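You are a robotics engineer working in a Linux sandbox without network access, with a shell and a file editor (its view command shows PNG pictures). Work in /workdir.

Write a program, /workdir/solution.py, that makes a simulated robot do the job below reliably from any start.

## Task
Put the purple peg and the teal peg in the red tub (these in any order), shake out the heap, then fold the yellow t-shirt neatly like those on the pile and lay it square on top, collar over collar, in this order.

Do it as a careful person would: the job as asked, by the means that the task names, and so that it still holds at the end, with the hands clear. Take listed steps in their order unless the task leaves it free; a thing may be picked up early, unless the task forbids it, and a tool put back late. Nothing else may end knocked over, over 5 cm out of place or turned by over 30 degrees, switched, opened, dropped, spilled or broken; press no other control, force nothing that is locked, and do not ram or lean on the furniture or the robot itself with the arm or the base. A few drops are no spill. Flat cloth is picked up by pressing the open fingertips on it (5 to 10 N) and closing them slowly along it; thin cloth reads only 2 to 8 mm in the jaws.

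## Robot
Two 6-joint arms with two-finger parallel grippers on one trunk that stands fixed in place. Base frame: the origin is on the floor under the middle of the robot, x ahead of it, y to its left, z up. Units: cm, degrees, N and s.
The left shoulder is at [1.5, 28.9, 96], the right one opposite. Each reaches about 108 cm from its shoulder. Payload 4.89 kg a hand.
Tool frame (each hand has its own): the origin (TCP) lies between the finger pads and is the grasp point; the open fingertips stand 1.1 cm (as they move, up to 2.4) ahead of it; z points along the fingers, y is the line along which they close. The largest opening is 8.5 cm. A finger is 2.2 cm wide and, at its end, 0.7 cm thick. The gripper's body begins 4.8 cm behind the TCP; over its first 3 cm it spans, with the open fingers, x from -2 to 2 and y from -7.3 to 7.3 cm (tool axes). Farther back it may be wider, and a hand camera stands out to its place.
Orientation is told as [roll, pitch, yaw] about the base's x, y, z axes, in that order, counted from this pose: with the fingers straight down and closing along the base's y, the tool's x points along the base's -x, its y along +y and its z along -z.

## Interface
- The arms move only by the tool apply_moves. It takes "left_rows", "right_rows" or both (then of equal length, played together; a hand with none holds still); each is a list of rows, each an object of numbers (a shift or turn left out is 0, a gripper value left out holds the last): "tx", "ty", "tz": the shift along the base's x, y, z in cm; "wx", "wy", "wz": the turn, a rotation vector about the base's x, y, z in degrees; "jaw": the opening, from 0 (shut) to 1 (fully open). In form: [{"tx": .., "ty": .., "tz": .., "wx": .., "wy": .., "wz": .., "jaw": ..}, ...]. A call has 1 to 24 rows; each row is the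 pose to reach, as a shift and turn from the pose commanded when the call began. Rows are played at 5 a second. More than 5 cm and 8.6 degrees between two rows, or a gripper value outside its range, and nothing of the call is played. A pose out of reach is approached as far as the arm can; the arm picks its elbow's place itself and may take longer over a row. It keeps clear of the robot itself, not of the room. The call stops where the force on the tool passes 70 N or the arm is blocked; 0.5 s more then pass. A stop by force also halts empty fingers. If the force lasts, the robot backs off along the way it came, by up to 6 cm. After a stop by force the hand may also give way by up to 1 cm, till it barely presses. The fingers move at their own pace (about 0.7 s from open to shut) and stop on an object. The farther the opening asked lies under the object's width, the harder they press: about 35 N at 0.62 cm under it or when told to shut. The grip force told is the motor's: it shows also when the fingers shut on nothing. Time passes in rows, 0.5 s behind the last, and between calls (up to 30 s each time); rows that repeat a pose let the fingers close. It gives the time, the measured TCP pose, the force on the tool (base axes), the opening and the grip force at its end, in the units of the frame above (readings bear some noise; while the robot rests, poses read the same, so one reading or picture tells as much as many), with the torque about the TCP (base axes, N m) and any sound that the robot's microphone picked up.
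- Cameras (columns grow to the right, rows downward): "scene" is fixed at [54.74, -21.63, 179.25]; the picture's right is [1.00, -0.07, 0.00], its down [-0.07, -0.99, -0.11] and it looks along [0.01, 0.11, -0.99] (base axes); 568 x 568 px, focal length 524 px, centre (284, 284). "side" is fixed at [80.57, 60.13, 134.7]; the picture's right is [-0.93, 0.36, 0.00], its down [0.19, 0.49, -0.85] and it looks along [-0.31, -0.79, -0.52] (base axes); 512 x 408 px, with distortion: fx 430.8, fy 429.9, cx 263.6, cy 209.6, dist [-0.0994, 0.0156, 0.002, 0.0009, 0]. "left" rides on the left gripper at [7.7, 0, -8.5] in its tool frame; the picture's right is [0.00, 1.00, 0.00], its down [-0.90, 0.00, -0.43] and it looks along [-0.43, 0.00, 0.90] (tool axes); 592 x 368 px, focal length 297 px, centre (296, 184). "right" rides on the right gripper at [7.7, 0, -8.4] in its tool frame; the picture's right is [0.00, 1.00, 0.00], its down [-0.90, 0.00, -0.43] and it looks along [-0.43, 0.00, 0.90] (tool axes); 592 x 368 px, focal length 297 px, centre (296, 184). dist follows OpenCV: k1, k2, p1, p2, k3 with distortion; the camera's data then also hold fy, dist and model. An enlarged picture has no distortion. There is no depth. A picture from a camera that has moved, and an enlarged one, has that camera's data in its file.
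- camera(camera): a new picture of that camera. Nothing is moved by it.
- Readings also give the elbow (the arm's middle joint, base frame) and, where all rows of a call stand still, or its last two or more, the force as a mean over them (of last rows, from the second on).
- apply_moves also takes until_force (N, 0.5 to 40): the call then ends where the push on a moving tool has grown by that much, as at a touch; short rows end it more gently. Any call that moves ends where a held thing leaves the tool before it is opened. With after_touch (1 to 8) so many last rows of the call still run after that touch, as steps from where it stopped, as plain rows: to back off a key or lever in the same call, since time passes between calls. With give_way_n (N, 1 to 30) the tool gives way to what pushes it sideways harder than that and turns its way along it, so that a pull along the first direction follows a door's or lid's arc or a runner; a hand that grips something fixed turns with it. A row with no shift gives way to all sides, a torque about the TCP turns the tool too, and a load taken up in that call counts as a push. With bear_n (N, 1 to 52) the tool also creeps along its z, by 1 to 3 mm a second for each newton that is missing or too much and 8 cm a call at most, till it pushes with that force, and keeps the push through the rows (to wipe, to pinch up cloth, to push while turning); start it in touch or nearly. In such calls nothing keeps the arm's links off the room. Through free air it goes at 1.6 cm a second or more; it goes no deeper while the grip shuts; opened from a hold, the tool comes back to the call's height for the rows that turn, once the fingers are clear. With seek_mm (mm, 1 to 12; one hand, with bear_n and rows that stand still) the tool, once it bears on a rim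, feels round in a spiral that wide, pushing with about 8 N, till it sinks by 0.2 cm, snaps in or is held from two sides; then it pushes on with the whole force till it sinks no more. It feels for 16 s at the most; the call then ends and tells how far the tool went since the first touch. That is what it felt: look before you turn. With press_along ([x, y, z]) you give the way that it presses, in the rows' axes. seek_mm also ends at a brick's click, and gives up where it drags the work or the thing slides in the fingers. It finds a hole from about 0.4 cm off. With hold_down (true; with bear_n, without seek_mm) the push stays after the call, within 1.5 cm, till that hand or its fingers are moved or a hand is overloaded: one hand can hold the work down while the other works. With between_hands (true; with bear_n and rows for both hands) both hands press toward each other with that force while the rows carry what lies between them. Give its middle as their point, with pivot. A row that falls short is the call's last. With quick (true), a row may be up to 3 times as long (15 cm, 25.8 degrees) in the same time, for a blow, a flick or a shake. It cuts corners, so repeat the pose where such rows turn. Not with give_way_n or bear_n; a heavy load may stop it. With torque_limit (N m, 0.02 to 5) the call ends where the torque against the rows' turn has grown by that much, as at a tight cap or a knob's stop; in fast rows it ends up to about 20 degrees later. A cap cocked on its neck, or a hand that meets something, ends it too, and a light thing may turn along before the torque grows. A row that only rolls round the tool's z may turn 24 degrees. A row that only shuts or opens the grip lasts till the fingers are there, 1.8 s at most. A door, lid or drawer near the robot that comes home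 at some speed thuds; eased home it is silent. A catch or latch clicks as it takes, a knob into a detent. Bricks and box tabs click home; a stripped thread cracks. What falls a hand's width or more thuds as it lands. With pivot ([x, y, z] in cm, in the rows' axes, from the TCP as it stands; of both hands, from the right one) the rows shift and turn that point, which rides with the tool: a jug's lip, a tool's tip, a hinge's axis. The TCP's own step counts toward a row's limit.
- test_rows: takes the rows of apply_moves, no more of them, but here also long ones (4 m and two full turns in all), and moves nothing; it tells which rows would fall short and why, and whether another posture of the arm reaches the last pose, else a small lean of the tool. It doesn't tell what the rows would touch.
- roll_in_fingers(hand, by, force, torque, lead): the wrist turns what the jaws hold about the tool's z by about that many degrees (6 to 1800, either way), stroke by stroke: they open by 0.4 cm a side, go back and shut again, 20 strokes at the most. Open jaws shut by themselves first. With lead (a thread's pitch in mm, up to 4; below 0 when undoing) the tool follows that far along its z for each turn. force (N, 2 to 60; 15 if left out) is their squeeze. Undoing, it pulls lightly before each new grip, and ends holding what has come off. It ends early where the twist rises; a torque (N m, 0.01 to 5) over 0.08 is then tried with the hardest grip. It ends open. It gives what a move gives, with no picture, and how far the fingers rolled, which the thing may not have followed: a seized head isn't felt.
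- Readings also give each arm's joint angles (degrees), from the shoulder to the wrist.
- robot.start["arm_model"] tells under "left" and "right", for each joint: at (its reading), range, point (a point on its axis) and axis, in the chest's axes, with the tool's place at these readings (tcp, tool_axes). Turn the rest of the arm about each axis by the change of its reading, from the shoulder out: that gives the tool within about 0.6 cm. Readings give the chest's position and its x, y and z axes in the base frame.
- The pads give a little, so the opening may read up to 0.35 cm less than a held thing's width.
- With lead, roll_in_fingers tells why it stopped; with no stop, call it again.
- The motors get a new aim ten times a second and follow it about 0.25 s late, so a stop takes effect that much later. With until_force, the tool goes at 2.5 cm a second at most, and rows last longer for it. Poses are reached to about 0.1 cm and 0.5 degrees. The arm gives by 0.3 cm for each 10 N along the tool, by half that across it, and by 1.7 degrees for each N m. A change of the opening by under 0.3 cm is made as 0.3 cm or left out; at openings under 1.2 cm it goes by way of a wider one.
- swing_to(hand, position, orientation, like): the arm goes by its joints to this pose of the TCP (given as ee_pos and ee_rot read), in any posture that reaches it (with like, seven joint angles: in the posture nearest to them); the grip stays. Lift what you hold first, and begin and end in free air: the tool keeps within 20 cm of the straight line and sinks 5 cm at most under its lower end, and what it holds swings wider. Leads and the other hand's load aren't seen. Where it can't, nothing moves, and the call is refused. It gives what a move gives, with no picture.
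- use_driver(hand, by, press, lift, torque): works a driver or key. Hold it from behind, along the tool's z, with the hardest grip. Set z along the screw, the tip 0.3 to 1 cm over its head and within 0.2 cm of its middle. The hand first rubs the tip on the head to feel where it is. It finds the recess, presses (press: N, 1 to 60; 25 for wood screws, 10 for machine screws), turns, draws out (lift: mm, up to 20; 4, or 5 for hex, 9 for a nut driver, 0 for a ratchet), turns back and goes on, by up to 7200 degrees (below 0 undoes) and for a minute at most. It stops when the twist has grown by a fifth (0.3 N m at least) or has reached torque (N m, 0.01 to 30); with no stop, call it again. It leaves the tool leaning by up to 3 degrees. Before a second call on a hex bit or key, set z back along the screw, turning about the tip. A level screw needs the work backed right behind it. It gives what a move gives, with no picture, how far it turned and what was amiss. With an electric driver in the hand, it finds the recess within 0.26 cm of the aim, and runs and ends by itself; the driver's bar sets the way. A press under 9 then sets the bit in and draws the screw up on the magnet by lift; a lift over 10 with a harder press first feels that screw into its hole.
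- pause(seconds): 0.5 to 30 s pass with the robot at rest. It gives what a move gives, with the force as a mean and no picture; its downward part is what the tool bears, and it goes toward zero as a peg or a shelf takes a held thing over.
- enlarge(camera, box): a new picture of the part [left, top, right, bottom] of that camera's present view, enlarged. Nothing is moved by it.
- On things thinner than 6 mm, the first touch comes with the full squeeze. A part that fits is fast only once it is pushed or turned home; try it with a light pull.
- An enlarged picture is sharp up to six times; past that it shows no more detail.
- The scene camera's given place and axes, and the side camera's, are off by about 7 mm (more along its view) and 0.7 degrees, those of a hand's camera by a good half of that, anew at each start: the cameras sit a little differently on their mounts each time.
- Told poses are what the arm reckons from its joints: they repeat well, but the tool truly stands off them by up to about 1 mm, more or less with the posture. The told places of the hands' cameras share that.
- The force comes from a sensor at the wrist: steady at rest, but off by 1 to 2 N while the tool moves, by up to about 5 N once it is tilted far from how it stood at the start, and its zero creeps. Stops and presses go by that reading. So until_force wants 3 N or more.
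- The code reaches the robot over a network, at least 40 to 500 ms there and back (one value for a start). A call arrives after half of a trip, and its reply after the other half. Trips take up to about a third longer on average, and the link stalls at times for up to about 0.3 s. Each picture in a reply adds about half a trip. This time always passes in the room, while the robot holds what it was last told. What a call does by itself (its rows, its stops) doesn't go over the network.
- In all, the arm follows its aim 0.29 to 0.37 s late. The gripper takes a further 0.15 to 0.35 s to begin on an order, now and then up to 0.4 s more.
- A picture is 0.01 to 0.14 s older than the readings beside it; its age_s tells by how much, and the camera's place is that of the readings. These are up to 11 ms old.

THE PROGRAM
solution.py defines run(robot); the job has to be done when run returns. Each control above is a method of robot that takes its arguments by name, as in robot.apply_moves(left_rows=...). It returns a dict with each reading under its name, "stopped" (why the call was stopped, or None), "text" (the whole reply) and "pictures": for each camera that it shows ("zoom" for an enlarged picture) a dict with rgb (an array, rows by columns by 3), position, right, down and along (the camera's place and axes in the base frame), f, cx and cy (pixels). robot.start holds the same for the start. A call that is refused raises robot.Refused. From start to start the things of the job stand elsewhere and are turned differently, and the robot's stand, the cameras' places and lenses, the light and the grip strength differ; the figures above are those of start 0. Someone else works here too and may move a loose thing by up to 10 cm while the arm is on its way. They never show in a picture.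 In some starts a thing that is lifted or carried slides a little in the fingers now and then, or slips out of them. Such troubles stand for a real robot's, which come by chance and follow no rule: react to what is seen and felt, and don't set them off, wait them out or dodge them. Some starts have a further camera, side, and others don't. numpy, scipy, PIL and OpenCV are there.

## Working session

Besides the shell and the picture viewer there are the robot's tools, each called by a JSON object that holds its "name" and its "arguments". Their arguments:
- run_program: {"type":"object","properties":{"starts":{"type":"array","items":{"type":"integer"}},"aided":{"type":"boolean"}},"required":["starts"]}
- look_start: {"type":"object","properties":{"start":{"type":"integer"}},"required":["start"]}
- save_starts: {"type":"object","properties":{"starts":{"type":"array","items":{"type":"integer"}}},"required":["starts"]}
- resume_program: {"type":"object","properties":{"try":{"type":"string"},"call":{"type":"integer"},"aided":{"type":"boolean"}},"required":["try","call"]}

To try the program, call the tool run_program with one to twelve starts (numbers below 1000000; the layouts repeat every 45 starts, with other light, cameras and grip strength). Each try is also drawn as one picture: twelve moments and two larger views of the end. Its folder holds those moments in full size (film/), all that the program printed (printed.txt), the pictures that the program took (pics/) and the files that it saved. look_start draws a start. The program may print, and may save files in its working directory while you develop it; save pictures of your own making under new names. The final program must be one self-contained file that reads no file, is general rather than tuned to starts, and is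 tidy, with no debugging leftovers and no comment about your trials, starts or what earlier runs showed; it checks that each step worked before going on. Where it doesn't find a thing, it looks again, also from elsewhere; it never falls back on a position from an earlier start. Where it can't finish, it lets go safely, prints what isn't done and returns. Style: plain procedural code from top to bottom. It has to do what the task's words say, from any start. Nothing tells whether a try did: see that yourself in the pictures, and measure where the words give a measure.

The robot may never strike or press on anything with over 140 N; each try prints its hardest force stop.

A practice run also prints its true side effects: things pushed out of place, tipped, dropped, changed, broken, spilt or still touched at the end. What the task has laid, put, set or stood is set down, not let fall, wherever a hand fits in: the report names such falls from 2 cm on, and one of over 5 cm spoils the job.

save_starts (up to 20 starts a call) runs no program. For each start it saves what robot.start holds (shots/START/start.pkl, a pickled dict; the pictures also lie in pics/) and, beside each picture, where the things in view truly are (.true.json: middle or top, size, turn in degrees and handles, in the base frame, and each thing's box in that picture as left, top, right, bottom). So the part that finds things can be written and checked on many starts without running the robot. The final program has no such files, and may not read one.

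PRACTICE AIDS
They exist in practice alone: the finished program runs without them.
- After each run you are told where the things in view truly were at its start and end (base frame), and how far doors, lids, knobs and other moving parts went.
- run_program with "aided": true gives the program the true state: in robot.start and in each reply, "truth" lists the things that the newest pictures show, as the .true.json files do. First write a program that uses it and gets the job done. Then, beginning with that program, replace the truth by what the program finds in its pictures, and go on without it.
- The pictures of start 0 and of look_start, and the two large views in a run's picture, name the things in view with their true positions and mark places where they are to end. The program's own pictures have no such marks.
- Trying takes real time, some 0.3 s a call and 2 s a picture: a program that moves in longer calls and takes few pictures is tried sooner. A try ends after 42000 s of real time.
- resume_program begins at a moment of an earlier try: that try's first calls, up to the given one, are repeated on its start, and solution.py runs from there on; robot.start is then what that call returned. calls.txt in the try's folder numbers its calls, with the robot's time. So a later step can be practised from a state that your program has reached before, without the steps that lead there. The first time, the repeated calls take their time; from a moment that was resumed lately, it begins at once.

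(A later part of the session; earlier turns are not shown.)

```bash
cd /workdir; cat src/p/3_see.py; cat src/p/4_pegs.py
```

```text
# ---------------------------------------------------------------- seeing

def tints(rgb):
    """Redness, yellowness and brightness of each pixel, as logarithms relative to the table's wood."""
    level = np.log(cv2.GaussianBlur(rgb.astype(np.float32), (0, 0), 0.7) + 6)
    tint = np.dstack([level[..., 0] - level[..., 1], level[..., 1] - level[..., 2], level[..., 1]])
    wood = (abs(tint[..., 0] - 0.2) < 0.15) & (abs(tint[..., 1] - 0.35) < 0.16) & (tint[..., 2] > 4.6)
    if wood.mean() < 0.01:
        return tint - np.float32([0.17, 0.32, 5.15])
    wood &= tint[..., 1] > np.percentile(tint[wood][:, 1], 80) - 0.08
    return tint - np.median(tint[wood], 0)


def coloured(tint, colour):
    red, yellow, bright = np.moveaxis(tint, -1, 0)
    if colour == "wood":
        return (abs(red) < 0.16) & (yellow > -0.115) & (yellow < 0.25) & (bright > -0.9)
    if colour == "yellow":
        return (abs(red) < 0.25) & (yellow >= np.clip(0.15 - 0.4 * bright, 0.15, 0.25)) & (bright > -1.8)
    if colour == "red":
        return (red > 0.36) & (yellow > -0.4) & (bright > -2.2)
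    if colour == "purple":
        return (red > 0.0) & (yellow < -0.62) & (bright > -1.8)
    if colour == "teal":
        return (red < -0.68) & (yellow > -0.48) & (bright > -1.0)
    if colour == "blue":
        return (red < -0.28) & (yellow < -0.42) & (bright > -1.3)
    return (abs(red) < 0.3) & (yellow < -0.15) & (bright > -0.3)


def photograph(hand):
    """A picture from a hand's camera, with its tints. The part that the fingers may hide is blanked."""
    picture = dict(state["robot"].camera(camera=hand)["pictures"][hand])
    keep(hand, picture)  #dev
    picture["tint"] = tints(picture["rgb"])
    rows, columns = np.indices(picture["rgb"].shape[:2])
    between_fingers = (state["reply"][hand + "_width"] / 2 - 1.0) / 10.8
    low = (rows - picture["cy"]) / picture["f"] > 0.13
    picture["tint"][low & (abs(columns - picture["cx"]) / picture["f"] > between_fingers)] = np.nan
    return picture


def from_above(picture, height, every=1):
    """The picture's tints on the map, for things at this height over the table. Unseen cells are NaN."""
    places = MAP[::every, ::every]
    rays = np.dstack([places, np.full(places.shape[:2], state["table"] + height)]) - picture["position"]
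    right, down, depth = np.moveaxis(rays @ np.column_stack([picture[axis] for axis in ("right", "down", "along")]), -1, 0)
    scale = picture["f"] / np.maximum(depth, 1e-3)
    columns, rows = np.clip(picture["cx"] + right * scale, -9, 9999), np.clip(picture["cy"] + down * scale, -9, 9999)
    return cv2.remap(picture["tint"], columns.astype(np.float32), rows.astype(np.float32), cv2.INTER_LINEAR,
                     borderValue=(np.nan,) * 3)


def blurred(layer, radius):
    return cv2.GaussianBlur(layer.astype(np.float32), (0, 0), radius / CELL)


def agreed(views, colour, share=0.5):
    """The cells that have the colour in this share of the views that show them."""
    votes = blurred(sum(coloured(view, colour) for view in views), 0.35)
    return votes > share * blurred(sum(np.isfinite(view[..., 0]) for view in views), 0.35) + 1e-3


def distance_from(mask):
    return cv2.distanceTransform((~mask).astype(np.uint8), cv2.DIST_L2, 5) * CELL


def closed(mask, radius):
    """The mask with its gaps of this radius filled."""
    return distance_from(distance_from(mask) > radius) > radius


def patches(mask, least_area):
    """The mask's connected patches with their holes filled, largest first."""
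    contours = cv2.findContours(mask.astype(np.uint8), cv2.RETR_EXTERNAL, cv2.CHAIN_APPROX_SIMPLE)[0]
    contours = [contour for contour in contours if cv2.contourArea(contour) * CELL ** 2 >= least_area]
    return [cv2.drawContours(np.zeros(mask.shape, np.uint8), [contour], 0, 1, -1) > 0
            for contour in sorted(contours, key=cv2.contourArea, reverse=True)]


def hull(mask):
    corners = cv2.convexHull(cv2.findNonZero(mask.astype(np.uint8)))
    return cv2.fillConvexPoly(np.zeros(mask.shape, np.uint8), corners, 1) > 0


def viewpoints(place, height, direction, slant=25):
    """Options for choose: poses whose camera, at this height, looks at the place along a direction."""
    poses = []
    slants = np.arange(slant, 56, 3.0)
    for each in slants:
        view = pose(place - height * np.tan(np.radians(each)) * heading(direction), height, direction,
                    (each - 16) * heading(direction), FULL_OPENING)
        view[:3] -= tool_axes(view[None])[0] @ [7.7, 0, -8.5 - FINGER_LENGTH]
        poses.append(view)
    return np.array(poses), (slants - slant) / 10


def look(place, height=58):
    """Pictures of the place from both hands."""
    travel(choose({hand: viewpoints(place, height, -33 * SIDE[hand]) for hand in HANDS}))
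    return [photograph(hand) for hand in HANDS]


def seen_free(views, blur):
    """The cells at which any view shows the bare table or the shirt."""
    return np.any([blurred(coloured(view, "wood") | coloured(view, "yellow"), blur) > 0.5 for view in views], 0)


def map_table(pictures):
    """Notes the table top, the room that is free for cloth, and the things that the hands must clear."""
    views = [from_above(picture, 0) for picture in pictures]
    free = seen_free(views, 0.6)
    for shirt in patches(agreed(views, "yellow", 0.3), 60):
        free |= hull(shirt) & (distance_from(shirt) < 3)
    for tub in patches(agreed([from_above(picture, 2.8) for picture in pictures], "red", 0.3), 40):
        free &= ~tub
    largest = patches(free, 500)
    if not largest:
        raise Mishap("the table is not in view")
    state["top"] = hull(largest[0])
    state["room"] = distance_from(~free) - distance_from(free)
    unseen = np.all([np.isnan(view[..., 0]) for view in views], 0)
    things = ~free & (distance_from(unseen | ~state["top"]) > 1.5)
    low = distance_from(agreed(views, "red", 0.3)) < 2.5
    middling = distance_from(agreed(views, "blue", 0.3)) < 6
    state["obstacles"] = [(0.0, distance_from(state["top"]))]
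    for height, part in ((3.2, things & low), (4.5, things & middling)):
        found = patches(part, 40)
        if found:
            state["obstacles"].append((height, distance_from(np.any(found, 0))))
    state["elbow room"] = np.full(free.shape, 99.0)
    solid = ~seen_free([from_above(picture, RIM_HEIGHT) for picture in pictures], 0.4)
    for tall in patches(things & ~low & ~middling, 40):
        if distance_from(~state["top"])[tall].max() > 8:
            for rim in [tall] + patches(solid & (distance_from(tall) < 6), 40):
                state["elbow room"] = np.minimum(state["elbow room"], distance_from(rim) - RIM_MARGIN)
    state["obstacles"].append((RIM_HEIGHT + 0.5, state["elbow room"]))


def survey():
    """Finds the table, its height by sight and then by touch, and returns the middle of the work."""
    state["table"] = min(state[hand][2] for hand in HANDS) - 28
    travel({hand: np.array([46, 20 * SIDE[hand] - 4, 128, -15 * SIDE[hand], 5, -2 * SIDE[hand], FULL_OPENING])
            for hand in HANDS})
    pictures = [photograph(hand) for hand in HANDS]
    heights, mismatch = np.arange(-22, 22, 0.5), []
    for height in heights:
        first, second = [from_above(picture, height, 3) for picture in pictures]
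        both = np.isfinite(first[..., 0] + second[..., 0])
        differ = sum(coloured(first, colour) != coloured(second, colour) for colour in ("wood", "red", "purple", "teal"))
        mismatch.append(differ[both].mean() if both.any() else 9)
    state["table"] += heights[ndimage.gaussian_filter1d(np.array(mismatch), 1.5).argmin()]
    note("table by sight", state["table"])  #dev
    map_table(pictures)

    bare = np.all([~coloured(from_above(picture, 0), "yellow") for picture in pictures], 0) & (state["room"] > 0)
    ease = np.minimum(distance_from(~bare), 8) - 0.05 * np.linalg.norm(MAP - [65, -10], axis=-1)
    spot = MAP.reshape(-1, 2)[ease.argmax()]
    state["table"] = feel(pose(spot, 4, 0), 9)
    note("table by touch", state["table"], spot)  #dev
    map_table(pictures)
    return pictures


def find_shirt(pictures, height, share=0.5):
    """The shirt's cells on the map and the views that they were taken from."""
    views = [from_above(picture, height) for picture in pictures]
    found = patches(closed(agreed(views, "yellow", share), 0.8), 60)
    if not found:
        raise Mishap("the shirt is not in view")
    state["shirt"] = cells(found[0]).mean(0)
    return found[0], views


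def find_folded(pictures, height):
    """The folded shirt's cells, with those of its print, which may lie along its edge."""
    shirt, views = find_shirt(pictures, height)
    away = distance_from(hull(shirt))
    votes = 0
    for picture, view in zip(pictures, views):
        *camera, above = picture["position"] - [0, 0, state["table"]]
        before_table = map_value(distance_from(~state["top"]), camera + (MAP - camera) * above / (above - height)) > 1
        painted = coloured(view, "white") & (view[..., 2] > -0.1) & (state["elbow room"] > 2) & (away < 6) & before_table
        cloth = (away < 11) & (blurred(coloured(view, "yellow") | painted, 0.2) > 0.5)
        votes += sum(patches(closed(cloth, 1.8), 60)[:1])
    return patches(blurred(votes + 0.1 * shirt, 0.5) > len(views) / 2, 60)[0]


def print_area(shirt, views, colours):
    """How many square cm of the shirt show these colours of its print."""
    inside = (distance_from(~hull(shirt)) > 0.8) & (state["elbow room"] > 3)
    return sum((agreed(views, colour, 0.4) & inside).sum() for colour in colours) * CELL ** 2


def measure_shirt(shirt, axis):
    """The frame of a shirt, spread or folded, whose collar lies along about this axis: the middle of its
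    lower edge, its axis, the body's width and length, and how far it reaches out to either side."""
    points = cells(shirt)
    low, high = np.percentile(points @ axis, (1, 99))
    high = min(low + 19, high - 3.5)
    edges = [edge_line(points, side * left_of(axis), (low + 2.5) * axis, high * axis) for side in (1, -1)]
    left = unit(edges[0][1] - edges[1][1])
    axis = -left_of(left)
    middle = (edges[0][0] + edges[1][0]) / 2
    width = (edges[0][0] - edges[1][0]) @ left
    origin = middle - np.median(outline(points - middle, -axis, np.linspace(-0.4, 0.4, 9) * width)) * axis
    length = np.sort(outline(points - origin, axis, np.arange(-8, 9, 2)))[-3]
    return {"origin": origin, "axis": axis, "width": width, "length": length, "middle": origin + length / 2 * axis,
            "sides": [((points - origin) @ (side * left)).max() for side in (1, -1)], "area": len(points) * CELL ** 2}


def find_pile(pictures):
    for picture in pictures:
        found = patches(coloured(from_above(picture, 3), "blue") & (distance_from(state["top"]) < 3), 60)
        if found:
            return {"middle": cells(found[0]).mean(0), "height": 4.0}
    return None


def pile_pictures():
    """Pictures of the pile from two sides."""
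    place, pictures = state["pile"]["middle"], []
    for direction in (-42, 42):
        direction += angle_of(place - ARM_FOOT["right"][:2])
        travel({"left": parked("left"), **choose({"right": viewpoints(place, 40, direction)})})
        pictures.append(photograph("right"))
    return pictures


def collar_end(pictures, folded, height):
    """The direction, along the rectangle of a folded shirt, of the end at which its collar shows."""
    brightness = np.nanmean([from_above(picture, height)[..., 2] for picture in pictures] + [MAP[..., 0] * 0], 0)
    detail = abs(blurred(brightness, 0.25) - blurred(brightness, 0.8))
    along = (MAP - folded["middle"]) @ folded["axis"]
    central = abs((MAP - folded["middle"]) @ left_of(folded["axis"])) < 5.5
    ahead, behind = [detail[central & (abs(end * along - folded["length"] / 2 + 4.7) < 2.3)].mean() for end in (1, -1)]
    note("collar detail", round(ahead, 4), round(behind, 4))  #dev
    return folded["axis"] * (1 if ahead > behind else -1)


def measure_pile(pictures, height):
    """The frame of the pile's top shirt."""
    views = [from_above(picture, height - 1.0) for picture in pictures]
    found = patches(agreed(views, "blue", 0.6) & (distance_from(state["top"]) < 5), 150)
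    if not found:
        raise Mishap("the pile is not in view")
    axis = collar_end(pictures, rectangle(cells(found[0])), height - 0.5)
    frame = measure_shirt(found[0], axis)
    return {**frame, "middle": frame["middle"] + COLLAR_STAND / 2 * frame["axis"], "height": height}


def locate_pile():
    """Looks at the pile until it is found where it was expected. Returns the last pictures."""
    for _ in range(3):
        pictures = pile_pictures()
        before, state["pile"] = state["pile"], measure_pile(pictures, state["pile"]["height"])
        note("pile", state["pile"]); snap("pile")  #dev
        if np.linalg.norm(state["pile"]["middle"] - before["middle"]) < 5:
            break
    return pictures


def study_pile(pictures):
    """Finds the pile, feels its height and measures its top shirt."""
    state["pile"] = search(find_pile, pictures, "pile")
    pictures = locate_pile()
    spot = state["pile"]["middle"] - 3 * unit(state["pile"]["middle"] - ARM_FOOT["right"][:2])
    height = feel(choose({"right": leaning(pose(spot, 11, 90))})["right"], 10) - state["table"]
    state["pile"] = measure_pile(pictures, height)
    note("pile felt", state["pile"])  #dev


# ---------------------------------------------------------------- the pegs

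def find_thing(pictures, colour, height, lengths, widths):
    """The rectangle of a thing of this colour and size on the table, or None."""
    for picture in pictures:
        view = from_above(picture, height)
        mask = coloured(view, colour) & (distance_from(state["top"]) < lengths[0] / 2)
        for shirt in patches(coloured(view, "yellow"), 60):
            mask &= ~hull(shirt)
        for patch in patches(closed(mask, 0.5), 3):
            thing = rectangle(cells(patch))
            whole = np.isfinite(view[distance_from(patch) < 0.8]).all()
            if whole and lengths[0] < thing["length"] < lengths[1] and widths[0] < thing["width"] < widths[1]:
                return thing
    return None


def find_peg(pictures, colour):
    return find_thing(pictures, colour, 1.0, (6, 11.5), (0.8, 4.5))


def find_tub(pictures):
    return find_thing(pictures, "red", 2.6, (12, 19), (6.5, 13))


def search(finder, pictures, name):
    """What the finder makes of the pictures; failing that, of new ones from all over the table."""
    thing = finder(pictures)
    top = cells(state["top"])
    near = top[np.linalg.norm(top, axis=1) < 105].mean(0)
    for offset in ((0, 0), (-15, 0), (0, -22), (0, 22), (12, -10)):
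        if thing is not None:
            break
        thing = finder(look(near + offset, 52))
    if thing is None:
        raise GiveUp("the %s was not found" % name)
    return thing


def in_tub(peg, tub):
    offset = peg["middle"] - tub["middle"]
    return (abs(offset @ tub["axis"]) < tub["length"] / 2 - 2.5
            and abs(offset @ left_of(tub["axis"])) < tub["width"] / 2 - 0.8)


def nearer_hand(place):
    return min(HANDS, key=lambda hand: reach_to(hand, place))


def home_in(hand, thing, finder, height, opening):
    """Hovers over a thing and looks again until it is found right below the hand."""
    other = HANDS[1 - HANDS.index(hand)]
    for _ in range(4):
        wish = pose(thing["middle"], height, wrap(angle_of(thing["axis"]), 180), opening=opening)
        travel({other: parked(other), **choose({hand: leaning(wish)})})
        seen = finder([photograph(hand)])
        if seen is None:
            travel(choose({hand: leaning(pose(thing["middle"] - [8, 0], 32, 0, opening=opening))}))
            seen = finder([photograph(hand)])
            if seen is None:
                break
        elif np.linalg.norm(seen["middle"] - thing["middle"]) < 2.5:
            return seen
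        thing = seen
    raise Mishap("a thing is no longer where it was seen")


def put_peg_in_tub(colour, peg, tub, corner):
    hand = nearer_hand(peg["middle"])
    peg = home_in(hand, peg, lambda pictures: find_peg(pictures, colour), 9, 5.5)
    note(colour, peg); snap("peg")  #dev
    yaw = state[hand][3] + wrap(angle_of(peg["axis"]) - state[hand][3], 180)
    grasp = choose({hand: pitched(peg["middle"], 0.3, [yaw], 5.5)})[hand]
    move({hand: shifted(grasp, up=2.5)})
    if play(rows_through([{hand: grasp}], 1.0), until_force=8):
        raise Mishap("the fingers came down on something")
    move({hand: shifted(grasp, opening=1.3)})
    move({hand: shifted(state[hand], up=8)})
    if not 1.4 < state["reply"][hand + "_width"] < 2.4:
        raise Mishap("the peg is not in the fingers")

    tub = home_in(hand, tub, find_tub, 19, 1.3)
    note("tub", tub); snap("tub")  #dev
    axis = tub["axis"] * np.sign(tub["axis"] @ heading(state[hand][3]))
    spot = tub["middle"] + corner * (1.5 * left_of(axis) + 1.8 * axis)
    over = pose(spot, 4.5, state[hand][3] + wrap(angle_of(axis) - state[hand][3]), opening=1.3)
    move({hand: over})
    play(rows_through([{hand: shifted(over, up=-3.8)}], 1.0), until_force=5)
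    if state[hand][2] - state["table"] > 3.0:
        raise Mishap("the peg does not go into the tub")
    move({hand: shifted(state[hand], opening=2.6)})
    move({hand: shifted(over, up=14.5, opening=2.6)})
    return [photograph(hand)]


def put_pegs_in_tub(pictures):
    tub = search(find_tub, pictures, "red tub")
    pegs = {colour: search(lambda new: find_peg(new, colour), pictures, colour + " peg") for colour in ("purple", "teal")}
    for _ in range(6):
        outside = [colour for colour in pegs if not in_tub(pegs[colour], tub)]
        if not outside:
            return
        for colour in outside:
            try:
                put_peg_in_tub(colour, pegs[colour], tub, 1 if colour == "purple" else -1)
            except Mishap as mishap:
                note("MISHAP", mishap)  #dev
                let_go()
                break
        pictures = look(np.mean([tub["middle"]] * 2 + [peg["middle"] for peg in pegs.values()], 0), 52)
        tub = search(find_tub, pictures, "red tub")
        pegs = {colour: search(lambda new: find_peg(new, colour), pictures, colour + " peg") for colour in pegs}
        note("pegs", [in_tub(peg, tub) for peg in pegs.values()]); snap("pegs")  #dev
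    raise GiveUp("a peg would not go into the tub")
```

```bash
cd /workdir; cat score.py; cat lib.py; cat src/dev.py; cat /tmp/cor.py; python3 score.py 021 2>&1 | tail -40
```

```text
"""score.py run [starts]: the laid shirt in the frame of the true pile"""
import sys,re
exec(open('/workdir/lib.py').read())
from ortho import sheet
def frame_view(p,c,ax,z,s=11,hw=16,hl=17):
    v,u=np.indices((2*hl*s,2*hw*s)); W=c+((hl-v/s)[...,None]*ax+(hw-u/s)[...,None]*left_of(ax))
    r=np.dstack([W,np.full(u.shape,z)])-p['position']; d=r@p['along']
    return cv2.remap(p['rgb'],(p['cx']+p['f']*(r@p['right'])/d).astype('f4'),(p['cy']+p['f']*(r@p['down'])/d).astype('f4'),cv2.INTER_CUBIC)
ims=[]
for run in sys.argv[1].split(','):
  for dname in sorted(glob.glob(f'/workdir/runs/{run}_start*'),key=lambda s:int(s.split('start')[-1])):
    n=dname.split('start')[-1]
    if len(sys.argv)>2 and n not in sys.argv[2].split(','): continue
    fs=sorted(glob.glob(dname+'/*_laid.pkl'))
    if not fs: print(n,'-'); continue
    setup(run,n)
    for f in (fs[:1] if run=='012' else fs):
        d,ps=load(f); pile=d['pile']; b=(d['truth'] or {}).get('folded blue t-shirt')
        first=pickle.load(open(sorted(glob.glob(dname+'/*_pile.pkl'))[-1],'rb'))['truth']; b=(first or {}).get('folded blue t-shirt')
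        c,ax=(np.array(b['centre'][:2]),heading(b['yaw']+90)) if b else (pile['middle'],pile['axis'])
        m=find_folded(ps,pile["height"]+1.0); P=(cells(m)-c)@axes_of(ax).T
        lo,hi=P.min(0)-.12,P.max(0)+.12; plo,phi=np.percentile(P,2,0),np.percentile(P,98,0); r=rectangle(P)
        t=(d['truth'] or {}).get('yellow t-shirt'); nk=axes_of(ax)@(np.array(t['neck'][:2])-c) if t else np.zeros(2)
        e=[-lo[0]-11.45,hi[0]-11.45,hi[1]-9.45,-lo[1]-9.45]
        txt='%.1fx%.1f f%+.1f c%+.1f l%+.1f r%+.1f fill%.2f'%(hi[1]-lo[1],hi[0]-lo[0],*e,len(P)*CELL**2/np.prod(hi-lo))
        print(run,n.ljust(4),txt,'own %.1fx%.1f a%+.0f fill %.2f'%(r['width'],r['length'],wrap(angle_of(r['axis']),90),len(P)*CELL**2/(r['width']+.25)/(r['length']+.25)),'out %.1f'%max((plo-lo).max(),(hi-phi).max()),'neck',nk.round(1),t and (round(t['neck'][2]-78.2,1),round(t['top_z']-78.2,1)),'seen pile off',(axes_of(ax)@(pile['middle']-c)).round(1),round(wrap(angle_of(pile['axis'])-angle_of(ax)),1))
        s=9; im=frame_view(ps[-1] if 'last' in sys.argv else ps[0],c,ax,d['table']+pile['height']+1.0,s).copy(); px=lambda q:(int((16-q[1])*s),int((17-q[0])*s))
        cv2.rectangle(im,px((11.45,9.45)),px((-11.45,-9.45)),(0,0,0),1)
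        if t:
            for q in t['own_corners']+[t['neck']]: cv2.circle(im,px(axes_of(ax)@(np.array(q[:2])-c)),2,(255,0,255),1)
        cv2.putText(im,run+'/'+n,(3,12),0,.42,(200,0,200)); cv2.putText(im,txt,(1,im.shape[0]-4),0,.37,(0,0,0)); ims.append(im)
sheet(ims,6 if len(ims)>12 else 4)
import os,glob,pickle,numpy as np,cv2
os.makedirs('/tmp/mk/y_start0',exist_ok=True); os.chdir('/tmp/mk/y_start0'); exec(open('/workdir/solution.py').read()); os.chdir('/workdir')
note=lambda *a:None
def load(f):
    d=pickle.load(open(f,'rb')); ps=[]
    for c,p,w in d['pics']:
        p=dict(p); p['tint']=tints(p['rgb'])
        if w is not None:
            rows,columns=np.indices(p['rgb'].shape[:2]); p['tint'][((rows-p['cy'])/p['f']>0.13)&(abs(columns-p['cx'])/p['f']>(w/2-1)/10.8)]=np.nan
        ps.append(p)
    state['table']=d['table']; return d,ps
def last(run,n,tag): return sorted(glob.glob(f'/workdir/runs/{run}_start{n}/*_{tag}.pkl'))[-1]
def setup(run,n): d,ps=load(last(run,n,'survey')); map_table(ps); return d,ps


# ---- development hooks
import os, time, pickle, sys
_LOG = open('log.txt', 'a'); _D = {'pics': [], 'n': 0, 't0': time.time(), 'truth': None}
np.set_printoptions(precision=1, suppress=True, linewidth=250)
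def _fmt(x):
    if isinstance(x, dict): return '{' + ' '.join('%s:%s' % (k, _fmt(v)) for k, v in x.items() if k != 'cells') + '}'
    if isinstance(x, (list, tuple)): return '[' + ' '.join(_fmt(v) for v in x) + ']'
    if isinstance(x, (float, np.floating)): return '%.4g' % x
    if isinstance(x, np.ndarray) and x.shape == (2,) and abs(np.linalg.norm(x) - 1) < 1e-3: return '<%.1f>' % angle_of(x)
    return str(x)
def note(*a): _LOG.write(' '.join(_fmt(x) for x in a) + '\n'); _LOG.flush()
def _caller():
    f = sys._getframe(2); names = []
    while f and len(names) < 2:
        if f.f_code.co_name not in ('play', 'move', 'choose', 'with_leans', '<listcomp>', '<dictcomp>'): names.append(f.f_code.co_name)
        f = f.f_back
    return '<'.join(names)
def brief(r, n, options):
    extra = [l for l in r['text'].split('\n') if l and not l.startswith(('clock', 'left_', 'right_', 'chest')) and 'joints allow' not in l]
    note('  .', _caller(), 'n%d' % n, options or '', 'clk', r['clock'], 'real %.0f' % (time.time() - _D['t0']),
         *['| %s F%s w%.2f' % (measured_pose(h, state[h][3])[:6], np.array(r[h + '_contact_force']), r[h + '_width']) for h in HANDS], r['stopped'] or '', extra or '')
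def tight(options, balls, strains, best):
    o = overlap(*[balls[h][best[h]][None] for h in HANDS])[0]; s = [strains[h][best[h]] for h in HANDS]
    if o > 0.3 or max(s) > 0.3: note('  TIGHT', _caller(), 'overlap', o, 'strain', s, *[options[h][0][best[h]] for h in HANDS])
class _Spy:
    def __init__(s, robot): s.r = robot; s.Refused = robot.Refused
    def __getattr__(s, k): return getattr(s.r, k)
    def camera(s, camera):
        r = s.r.camera(camera=camera)
        if r.get('truth'): _D['truth'] = {**(_D['truth'] or {}), **{t['name']: t for t in r['truth']}}
        return r
def keep(cam, picture): _D['pics'] = _D['pics'][-3:] + [(cam, dict(picture), state['reply'].get(cam + '_width'))]
def snap(tag, mask=None, n=2):
    _D['n'] += 1; t = (_D['truth'] or {}).get('yellow t-shirt')
    if t and tag not in ('peg', 'tub', 'pegs', 'pile'): note('TRUTH', tag, {k: v for k, v in t.items() if k not in ('name', 'box', 'corners')})
    pickle.dump({'pics': _D['pics'][-n:], 'truth': _D['truth'], 'mask': None if mask is None else np.packbits(mask), 'table': state['table'],
                 'hands': {h: state[h] for h in HANDS}, 'pile': {k: v for k, v in state.get('pile', {}).items() if k != 'cells'}}, open('%02d_%s.pkl' % (_D['n'], tag), 'wb'))
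def _shots(tag, cams):
    _D['truth'] = {k: v for k, v in (_D['truth'] or {}).items() if k != 'yellow t-shirt'}
    for c in cams: keep(c, state['robot'].camera(camera=c)['pictures'][c])
    snap(tag, n=len(cams))
def hand_shots(tag, hands):
    if tag in SHOTS: _shots(tag + 'H', list(hands))
def fixed_shots(tag):
    if tag in SHOTS: _shots(tag + 'F', [c for c in ('side', 'scene') if c in state['robot'].start['pictures']][:2])
SHOTS = ('trouble',)
def start_number(): return int(os.getcwd().split('start')[-1].split('_')[0])
def variant():
    state['robot'] = _Spy(state['robot'])
    v = VARIANTS.get(start_number(), {}); globals().update(v); note('variant', v)
_find_site = find_site
def find_site(footprint, reached, angles, wish):
    o, a = _find_site(footprint, reached, angles, wish); _D['n'] += 1
    im = np.dstack([np.clip(state['room'] * 20 + 128, 0, 255).astype('u1')] * 3); im[state['room'] < 0, 2] = 0
    for h, d in state["obstacles"][-1:]: im[abs(d) < 0.3] = (255, 0, 255)
    for p in o + np.array(footprint) @ np.array([a, left_of(a)]): cv2.circle(im, tuple(int(v) for v in ((p - MAP_CORNER) / CELL)[::-1]), 2, (0, 0, 255), -1)
    cv2.imwrite('%02d_site.png' % _D['n'], np.rot90(im)); return o, a
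FORCE_REDO = 0
FORCE_AGAIN = 0
FORCE_WRAP = 0
import re,glob,sys,pickle,numpy as np
exec(open('/workdir/lib.py').read())
np.set_printoptions(precision=1,suppress=True,linewidth=220,floatmode='fixed')
def corners(P):
    out=[]
    for sx,sy in ((-1,1),(-1,-1),(1,1),(1,-1)):
        v=P@np.array([sx,sy])/2**.5; out.append(P[v>v.max()-0.7].mean(0))
    return np.array(out)
res=[]
for run in sys.argv[1].split(','):
 for dn in sorted(glob.glob(f'/workdir/runs/{run}_start*')):
  n=dn.split('start')[-1]; fs=sorted(glob.glob(dn+'/*_laid.pkl'))
  if not fs: continue
  setup(run,n); f=fs[0]
  pf=[g for g in sorted(glob.glob(dn+'/*_pile.pkl')) if g<f][-1]; bf=[g for g in sorted(glob.glob(dn+'/*_bundle.pkl')) if g<f][-1]
  d,ps=load(f); pile=d['pile']; R=axes_of(pile['axis']); c=pile['middle']
  m=find_folded(ps,pile['height']+1.2); C=corners((cells(m)-c)@R.T)
  bl=agreed([from_above(p,pile['height']-1.0) for p in ps],'blue',0.6); bl=np.any([bl&False]+patches(bl&(distance_from(m)<10),10),0); Bp=(cells(bl)-c)@R.T
  b0=pickle.load(open(pf,'rb'))['truth']['folded blue t-shirt']; b1=d['truth']['folded blue t-shirt']; sh=R@(np.array(b1['centre'][:2])-b0['centre'][:2])
  dp,pp=load(pf); pm=patches(agreed([from_above(p,pile['height']-1.0) for p in pp],'blue',0.6),150)[0]; Pp=(cells(pm)-c)@R.T; PC=corners(Pp)
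  db,pb=load(bf); bm=np.unpackbits(db['mask']).reshape(480,600)>0; fr=measure_shirt(bm,heading(130)); BC=corners((cells(bm)-fr['middle'])@axes_of(fr['axis']).T)
  dg=lambda C:(np.linalg.norm(C[1]-C[2]),np.linalg.norm(C[0]-C[3]),np.linalg.norm(C[0]-C[1]))
  print(run,n.ljust(3),'NL',C[0],'NR',C[1],'FL',C[2],'FR',C[3],'diag',np.array(dg(C)),'before',np.array(dg(BC)),'shove',sh,'blue lo',(np.percentile(Bp,0.5,0)-np.percentile(Pp,0.2,0)) if len(Bp) else None)
  res.append([C,BC,PC])
res=np.array(res); np.save('/tmp/cor.npy',res)
for k,t in enumerate(('laid','bundle','pile')): print(t,res[:,k].mean(0).ravel(),'sd',res[:,k].std(0).ravel())
021 497  20.5x24.2 f-0.6 c+1.8 l+0.6 r+1.1 fill0.83 own 20.2x24.0 a+2 fill 0.83 out 1.5 neck [12.7 -0.3] (-0.7, 4.2) seen pile off [ 0.3 -0.3] 0.5
021 497  21.4x23.9 f+0.1 c+0.9 l+1.8 r+0.6 fill0.82 own 20.7x23.6 a+10 fill 0.84 out 1.5 neck [11.2  1.5] (0.1, 3.8) seen pile off [ 0.3 -0.3] 0.5
021 498  19.2x22.2 f-1.1 c+0.4 l-1.0 r+1.3 fill0.81 own 19.0x21.4 a-3 fill 0.83 out 1.5 neck [11.8 -1. ] (-0.4, 3.8) seen pile off [ 0.2 -0.6] 0.6
021 498  19.1x22.8 f+0.4 c-0.6 l-0.5 r+0.7 fill0.83 own 18.9x22.5 a-0 fill 0.84 out 1.2 neck [9.8 0.5] (0.1, 3.8) seen pile off [ 0.2 -0.6] 0.6
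021 506  22.5x24.2 f+0.9 c+0.4 l+2.1 r+1.5 fill0.68 own 18.9x23.6 a+17 fill 0.81 out 1.9 neck [10.   4.1] (0.1, 4.2) seen pile off [0.1 0.1] 0.2
021 506  19.9x23.4 f+2.1 c-1.6 l+2.6 r-1.6 fill0.80 own 18.9x23.5 a+11 fill 0.82 out 1.8 neck [8.6 5.2] (0.1, 3.9) seen pile off [0.1 0.1] 0.2
021 514  19.4x23.1 f+0.4 c-0.2 l-1.7 r+2.2 fill0.84 own 19.2x22.2 a-4 fill 0.86 out 1.3 neck [11.  -1.8] (-1.2, 4.0) seen pile off [-0.8 -0.8] 1.5
021 514  19.4x23.1 f+1.7 c-1.6 l-0.3 r+0.9 fill0.87 own 19.3x22.3 a-3 fill 0.88 out 1.3 neck [ 9.2 -0.1] (0.5, 3.8) seen pile off [-0.8 -0.8] 1.5
021 516  20.6x23.5 f+0.0 c+0.5 l+0.8 r+0.9 fill0.81 own 20.5x22.8 a-7 fill 0.82 out 1.5 neck [11.4 -0.3] (0.0, 4.2) seen pile off [0.2 0. ] 1.1
021 516  20.8x22.7 f+1.4 c-1.6 l+2.0 r-0.1 fill0.83 own 20.4x22.3 a-4 fill 0.84 out 1.3 neck [9.  1.7] (0.2, 3.7) seen pile off [0.2 0. ] 1.1
021 520  20.4x24.2 f-0.3 c+1.5 l-1.1 r+2.6 fill0.73 own 21.4x21.9 a-10 fill 0.75 out 1.6 neck [12.5 -3.3] (-2.2, 4.0) seen pile off [0.3 0.1] 0.6
021 520  21.9x25.5 f+3.0 c-0.4 l+1.1 r+1.9 fill0.75 own 21.8x24.5 a-5 fill 0.76 out 1.7 neck [10.  -1.1] (0.1, 4.3) seen pile off [0.3 0.1] 0.6
021 520  21.8x24.2 f+2.7 c-1.3 l+0.4 r+2.4 fill0.74 own 21.1x24.2 a+9 fill 0.75 out 1.6 neck [ 9.1 -1.8] (0.1, 3.3) seen pile off [0.3 0.1] 0.6
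021 524  20.7x24.0 f-1.0 c+2.1 l-1.1 r+2.9 fill0.77 own 21.3x21.7 a-11 fill 0.81 out 1.8 neck [13.   1.3] (-0.1, 3.8) seen pile off [ 0.  -0.7] 0.8
021 524  21.9x23.8 f+0.8 c+0.1 l+1.3 r+1.7 fill0.75 own 21.4x22.4 a+8 fill 0.80 out 2.1 neck [9.2 3.8] (2.5, 4.8) seen pile off [ 0.  -0.7] 0.8
021 525  22.8x24.7 f+2.9 c-1.1 l+1.2 r+2.6 fill0.64 own 16.7x25.1 a+26 fill 0.84 out 2.1 neck [8.8 3.9] (0.1, 4.4) seen pile off [-0.2 -0. ] 0.1
021 525  19.3x24.0 f+3.9 c-2.8 l+1.1 r-0.7 fill0.80 own 18.5x23.8 a+6 fill 0.83 out 1.5 neck [8.5 3.2] (0.1, 4.3) seen pile off [-0.2 -0. ] 0.1
021 526  18.3x22.2 f-1.2 c+0.5 l-0.9 r+0.3 fill0.80 own 18.2x21.7 a-5 fill 0.80 out 1.3 neck [11.9 -0. ] (-0.3, 4.1) seen pile off [0.2 0. ] 0.9
021 526  19.3x23.4 f+1.7 c-1.2 l+0.5 r-0.2 fill0.78 own 19.1x22.8 a-5 fill 0.79 out 1.5 neck [9.6 1.4] (1.1, 4.0) seen pile off [0.2 0. ] 0.9
021 526  18.6x22.1 f+1.8 c-2.6 l-0.4 r+0.1 fill0.75 own 18.2x21.4 a+7 fill 0.77 out 1.9 neck [8.1 0.5] (1.0, 4.1) seen pile off [0.2 0. ] 0.9
527 -
021 528  19.2x23.2 f+0.8 c-0.5 l+0.5 r-0.2 fill0.74 own 18.1x21.5 a+9 fill 0.82 out 2.0 neck [10.   0.8] (0.1, 4.7) seen pile off [-0.2 -0. ] 0.5
021 528  18.6x22.7 f+1.4 c-1.7 l+1.1 r-1.4 fill0.82 own 18.0x22.2 a+9 fill 0.84 out 1.8 neck [8.9 1.5] (0.1, 3.8) seen pile off [-0.2 -0. ] 0.5
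021 529  17.3x23.3 f-1.1 c+1.5 l-5.1 r+3.6 fill0.77 own 17.1x23.0 a-0 fill 0.78 out 1.3 neck [12.5 -6.6] (-3.3, 4.5) seen pile off [-3.3 -2. ] 1.2
021 529  18.6x24.8 f+4.8 c-2.9 l-2.5 r+2.2 fill0.77 own 18.3x24.6 a+0 fill 0.77 out 1.8 neck [ 7.4 -4.2] (0.1, 4.8) seen pile off [-3.3 -2. ] 1.2
021 529  18.4x25.1 f+5.4 c-3.1 l-2.9 r+2.3 fill0.79 own 18.1x24.8 a-0 fill 0.79 out 1.7 neck [ 7.4 -4.7] (0.1, 4.2) seen pile off [-3.3 -2. ] 1.2
```

View /workdir/pics/m.png

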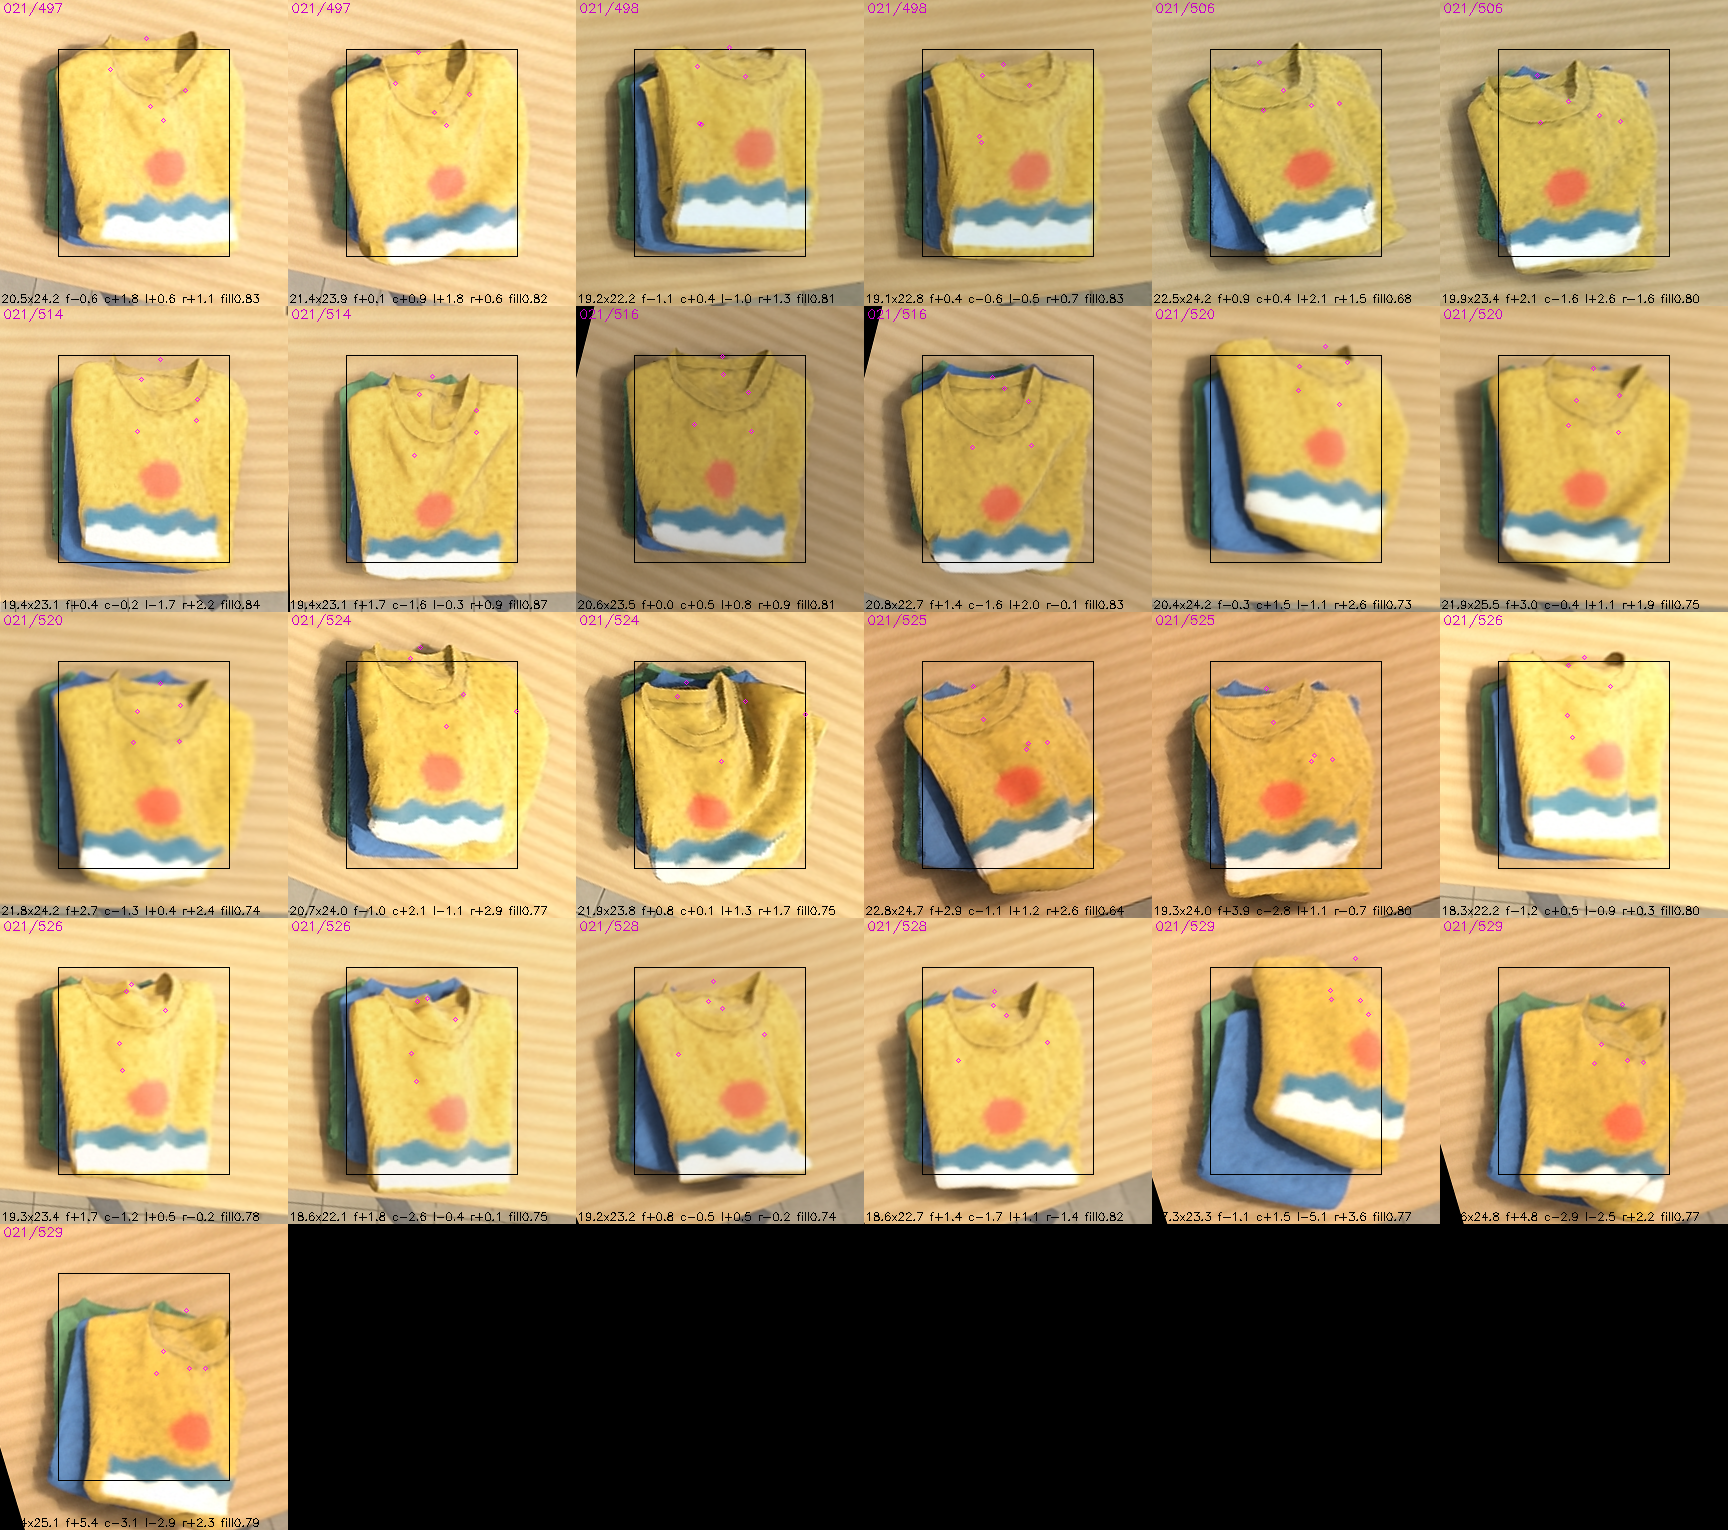

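```bash
cd /workdir; for n in 497 498 506 514 516 520 524 525 526 528 529; do echo "== $n"; grep -E "^(pile |inset|path miss|drag |DRAG|END|TUG|drawn)" runs/021_start$n/log.txt | tail -n +3 | cut -c1-260; done
```

```text
== 497
pile {origin:[100.4 -50.3] axis:<57.5> width:17.46 length:21.09 middle:[106.5 -40.8] sides:[8.946 8.888] area:360.6 height:3.611}
inset 2.3
path miss 1.071 slant 32.01 21.49 reach 107.6
drag [-8.7 -6.6] [107.2 -53.2] held [87.5 -3.6 74.7 37.2 25.5 19.4  0. ] stop [112.4 -36.5] -43.33 -68.64 17.51
DRAG [112.4 -36.5  88.1  -6.1  42.2  10.2   0. ] error -13.25 miss 1.071 swerve 2.087
END [107.4 -52.9  79.2 -31.4  29.9   1.9   0. ]
TUG 1 [-1.5  0.1] [ 97.8 -43.7  78.  -29.2   3.5  -2.    0. ] [ 96.1 -46.3  79.2 -29.2   3.5  -2.    0. ]
== 498
pile {origin:[ 99.8 -56.8] axis:<36.6> width:17.53 length:21.3 middle:[108.9 -50. ] sides:[9.07 8.954] area:366.1 height:3.943}
inset 2.3
path miss 8.357 slant 50.71 39.12 reach 108.8
drag [-8.5 -6.1] [105.1 -61.4] held [87.7 -9.5 74.7 32.6 27.  17.2  0. ] stop [114.7 -46.6] -42.96 -77.61 17.63
DRAG [114.7 -46.6  88.5 -10.4  57.9   8.9   0. ] error -17.11 miss 8.364 swerve 0.2734
END [106.  -60.7  79.6 -45.1  24.8  -7.8   0. ]
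drawn 0.07052
TUG 1 [-1.5  1. ] [100.6 -50.4  78.6 -53.6   9.5 -12.9   0. ] [ 97.5 -51.4  79.6 -53.6   9.5 -12.9   0. ]
== 506
pile {origin:[101.1 -38.3] axis:<36.2> width:17.05 length:20.59 middle:[110.  -31.8] sides:[8.79 8.669] area:342.8 height:4.124}
inset 2.3
path miss 17.02 slant 54.46 34.3 reach 108.8
drag [-8.3 -5.4] [105.7 -42.4] held [91.9  6.5 74.7 40.8 24.2 20.9  0. ] stop [113.9 -28. ] -43.95 -77.42 16.55
DRAG [113.9 -28.   88.6  -3.2  56.6  11.1   0. ] error -10.6 miss 17.09 swerve -1.5
END [107.9 -43.6  79.7 -36.7  30.    0.1   0. ]
drawn 0.242
TUG 1 [-0.  4.] [101.2 -36.1  78.7 -35.1  13.1  -9.2   0. ] [ 97.9 -34.2  79.7 -35.1  13.1  -9.2   0. ]
== 514
pile felt {origin:[ 88.6 -55.3] axis:<44.4> width:17.29 length:21.03 middle:[ 96.7 -47.5] sides:[8.83 8.787] area:355.8 height:3.85}
pile {origin:[ 88.6 -55.3] axis:<44.5> width:17.3 length:21.03 middle:[ 96.6 -47.5] sides:[8.797 8.789] area:356.1 height:3.85}
inset 2.3
path miss 0.861 slant 36.71 5.615 reach 100.4
drag [-8.5 -6.2] [ 94.5 -59.3] held [83.5 -6.9 74.7 41.5 24.  21.2  0. ] stop [103.9 -46.1] -57.32 -86.13 16.22
DRAG [103.9 -46.1  88.4 -15.9  23.7   7.2   0. ] error -11.84 miss 0.8611 swerve 1.807
END [ 94.5 -59.3  79.5 -44.7  19.8  -2.7   0. ]
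drawn -1.283
TUG 1 [-2.2  0.7] [ 88.3 -48.9  78.2 -47.3   0.    0.    0. ] [ 85.1 -51.1  79.5 -47.3   0.    0.    0. ]
== 516
pile felt {origin:[ 96.7 -47.7] axis:<66.1> width:17.31 length:20.95 middle:[101.2 -37.5] sides:[8.928 8.806] area:353.8 height:4.092}
pile {origin:[ 96.7 -47.6] axis:<66.1> width:17.3 length:20.82 middle:[101.3 -37.4] sides:[8.932 8.81] area:353.6 height:4.092}
inset 2.3
path miss 0.5506 slant 25.48 7.972 reach 100.3
drag [-8.5 -6.2] [103.6 -49.3] held [88.8 -0.1 74.8 40.8 24.2 20.9  0. ] stop [105.4 -33.1] -46.21 -64.19 16.28
DRAG [105.4 -33.1  88.6  -5.4  22.1  10.4   0. ] error -6.754 miss 0.5506 swerve 0.6225
END [103.6 -49.3  79.7 -23.4  19.4   4.7   0. ]
TUG 1 [-1.8  0.4] [ 93.  -40.8  78.5 -24.5   0.    0.    0. ] [ 91.2 -43.8  79.7 -24.5   0.    0.    0. ]
== 520
pile felt {origin:[100.8 -43.8] axis:<47.6> width:17.23 length:20.72 middle:[108.3 -35.6] sides:[8.84 8.748] area:349.9 height:3.924}
pile {origin:[100.9 -43.7] axis:<47.6> width:17.2 length:20.68 middle:[108.3 -35.6] sides:[8.838 8.74] area:349.6 height:3.924}
inset 2.3
path miss 4.864 slant 46.78 42.74 reach 108.8
drag [-9.9 -5.9] [105.6 -48.4] held [91.3  5.5 74.7 38.6 25.  20.   0. ] stop [114.4 -32.9] -41.35 -76.11 17.8
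DRAG [114.4 -32.9  88.4  -2.7  56.6  11.2   0. ] error -12.19 miss 4.866 swerve 0.3561
END [106.4 -47.5  79.5 -37.5  25.   -0.2   0. ]
drawn -0.1036
TUG 1 [-2.6  3. ] [102.4 -37.8  78.6 -41.1  15.1 -13.2   0. ] [ 97.4 -38.9  79.5 -41.1  15.1 -13.2   0. ]
TUG -1 [-0.  -2.7] [104.2 -47.6  78.7 -40.2  18.3 -15.5   0. ] [105.  -50.4  79.5 -40.2  23.3 -15.5   0. ]
== 524
pile {origin:[107.  -60.5] axis:<67.8> width:17.24 length:20.92 middle:[111.2 -50.1] sides:[8.854 8.803] area:351.6 height:3.944}
inset 5.3
path miss 7.381 slant 54.76 25.92 reach 108.8
drag [-9.  -2.9] [110.7 -61.1] held [ 89.  -18.5  74.7  39.5  24.7  20.4   0. ] stop [114.8 -44.2] -29.47 -54.35 17.4
DRAG [114.8 -44.2  88.4  10.   53.7   4.6   0. ] error -22.63 miss 7.386 swerve 2.066
END [111.1 -60.1  79.5 -14.8  43.5   2.5   0. ]
drawn -0.07456
TUG 1 [-3.1  0.7] [105.1 -53.3  78.7 -23.9  21.9  -9.7   0. ] [102.6 -57.4  79.5 -23.9  21.9  -9.7   0. ]
== 525
pile felt {origin:[ 98.6 -37.5] axis:<25.3> width:17.43 length:21.08 middle:[108.7 -32.7] sides:[8.963 8.903] area:359.1 height:3.969}
pile {origin:[ 98.5 -37.5] axis:<25.1> width:17.46 length:21.18 middle:[108.8 -32.7] sides:[8.978 8.94] area:360.1 height:3.969}
inset 2.3
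path miss 20.62 slant 67.11 35.95 reach 108.8
drag [-9.1 -5.3] [101.8 -42.6] held [91.9  6.4 74.7 38.1 25.2 19.7  0. ] stop [114.3 -31.6] -42.17 -82.23 16.68
DRAG [114.3 -31.6  88.4  -4.1  56.8  10.8   0. ] error -8.219 miss 20.73 swerve -1.5
END [104.1 -44.9  79.5 -44.2  19.8  -2.5   0. ]
drawn 0.2929
TUG 1 [0.  5.3] [ 98.2 -37.   78.4 -45.1   5.6  -5.7   0. ] [ 94.8 -33.4  79.5 -45.1   5.6  -5.7   0. ]
== 526
pile {origin:[100.9 -46.4] axis:<50.9> width:17.15 length:20.74 middle:[107.8 -37.8] sides:[8.767 8.712] area:346.1 height:4.027}
inset 2.3
path miss 3.386 slant 39.86 35.88 reach 108.8
drag [-8.4 -5.2] [106.3 -49.1] held [89.8  3.1 74.7 39.2 24.8 20.2  0. ] stop [114.5 -33.8] -41.43 -74.89 17.4
DRAG [114.5 -33.8  88.5  -2.3  56.5  11.4   0. ] error -16.75 miss 3.387 swerve 2.095
END [107.  -48.3  79.6 -35.7  25.    0.4   0. ]
drawn -0.05813
TUG 1 [-1.8  1.2] [100.6 -40.3  78.6 -39.9   9.2  -7.7   0. ] [ 97.6 -42.1  79.6 -39.9   9.2  -7.7   0. ]
TUG -1 [ 0.  -1.5] [104.9 -48.9  78.8 -31.3  20.5 -12.5   0. ] [105.  -51.1  79.6 -31.3  20.5 -12.5   0. ]
== 528
pile {origin:[ 97.9 -47.7] axis:<25.5> width:16.98 length:20.53 middle:[107.8 -43. ] sides:[8.681 8.614] area:342.5 height:3.957}
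inset 2.3
path miss 14.92 slant 64.73 35.01 reach 108.8
drag [-9. -6.] [101.3 -53.5] held [86.3 -6.6 74.7 41.7 23.9 21.3  0. ] stop [114.8 -43.5] -51.04 -91.28 16.76
DRAG [114.8 -43.5  88.5  -9.3  57.7   9.2   0. ] error -12.86 miss 14.96 swerve -1.5
END [102.9 -54.2  79.6 -49.6  19.5  -4.4   0. ]
drawn 0.6263
TUG 1 [0.  2.8] [ 98.5 -44.5  78.5 -54.6   4.6  -6.5   0. ] [ 96.  -42.9  79.6 -54.6   4.6  -6.5   0. ]
== 529
pile {origin:[ 94.3 -54.5] axis:<26.2> width:17.42 length:21.08 middle:[104.4 -49.5] sides:[8.96 8.852] area:359.7 height:3.972}
inset 2.3
path miss 6.639 slant 73.24 44.57 reach 108.8
drag [-8.6 -5.7] [ 98.2 -59.7] held [ 86.  -16.9  74.7  35.7  26.   18.7   0. ] stop [114.3 -52.8] -44.94 -92.81 17.46
DRAG [114.3 -52.8  88.5  -9.2  57.7   9.3   0. ] error -28.18 miss 6.643 swerve 3.773
END [ 99.2 -59.2  79.6 -57.1  18.8  -6.9   0. ]
drawn -3.805
TUG 1 [-6.  2.] [100.2 -49.3  78.7 -65.1   8.4 -18.1   0. ] [ 92.5 -50.9  79.6 -65.1   8.4 -18.1   0. ]
drawn 2.447
TUG -1 [-0.  -2.6] [ 95.4 -61.1  78.4 -66.7   1.6  -3.7   0. ] [ 95.1 -64.   79.6 -66.7   1.6  -3.7   0. ]
drawn 2.448
```

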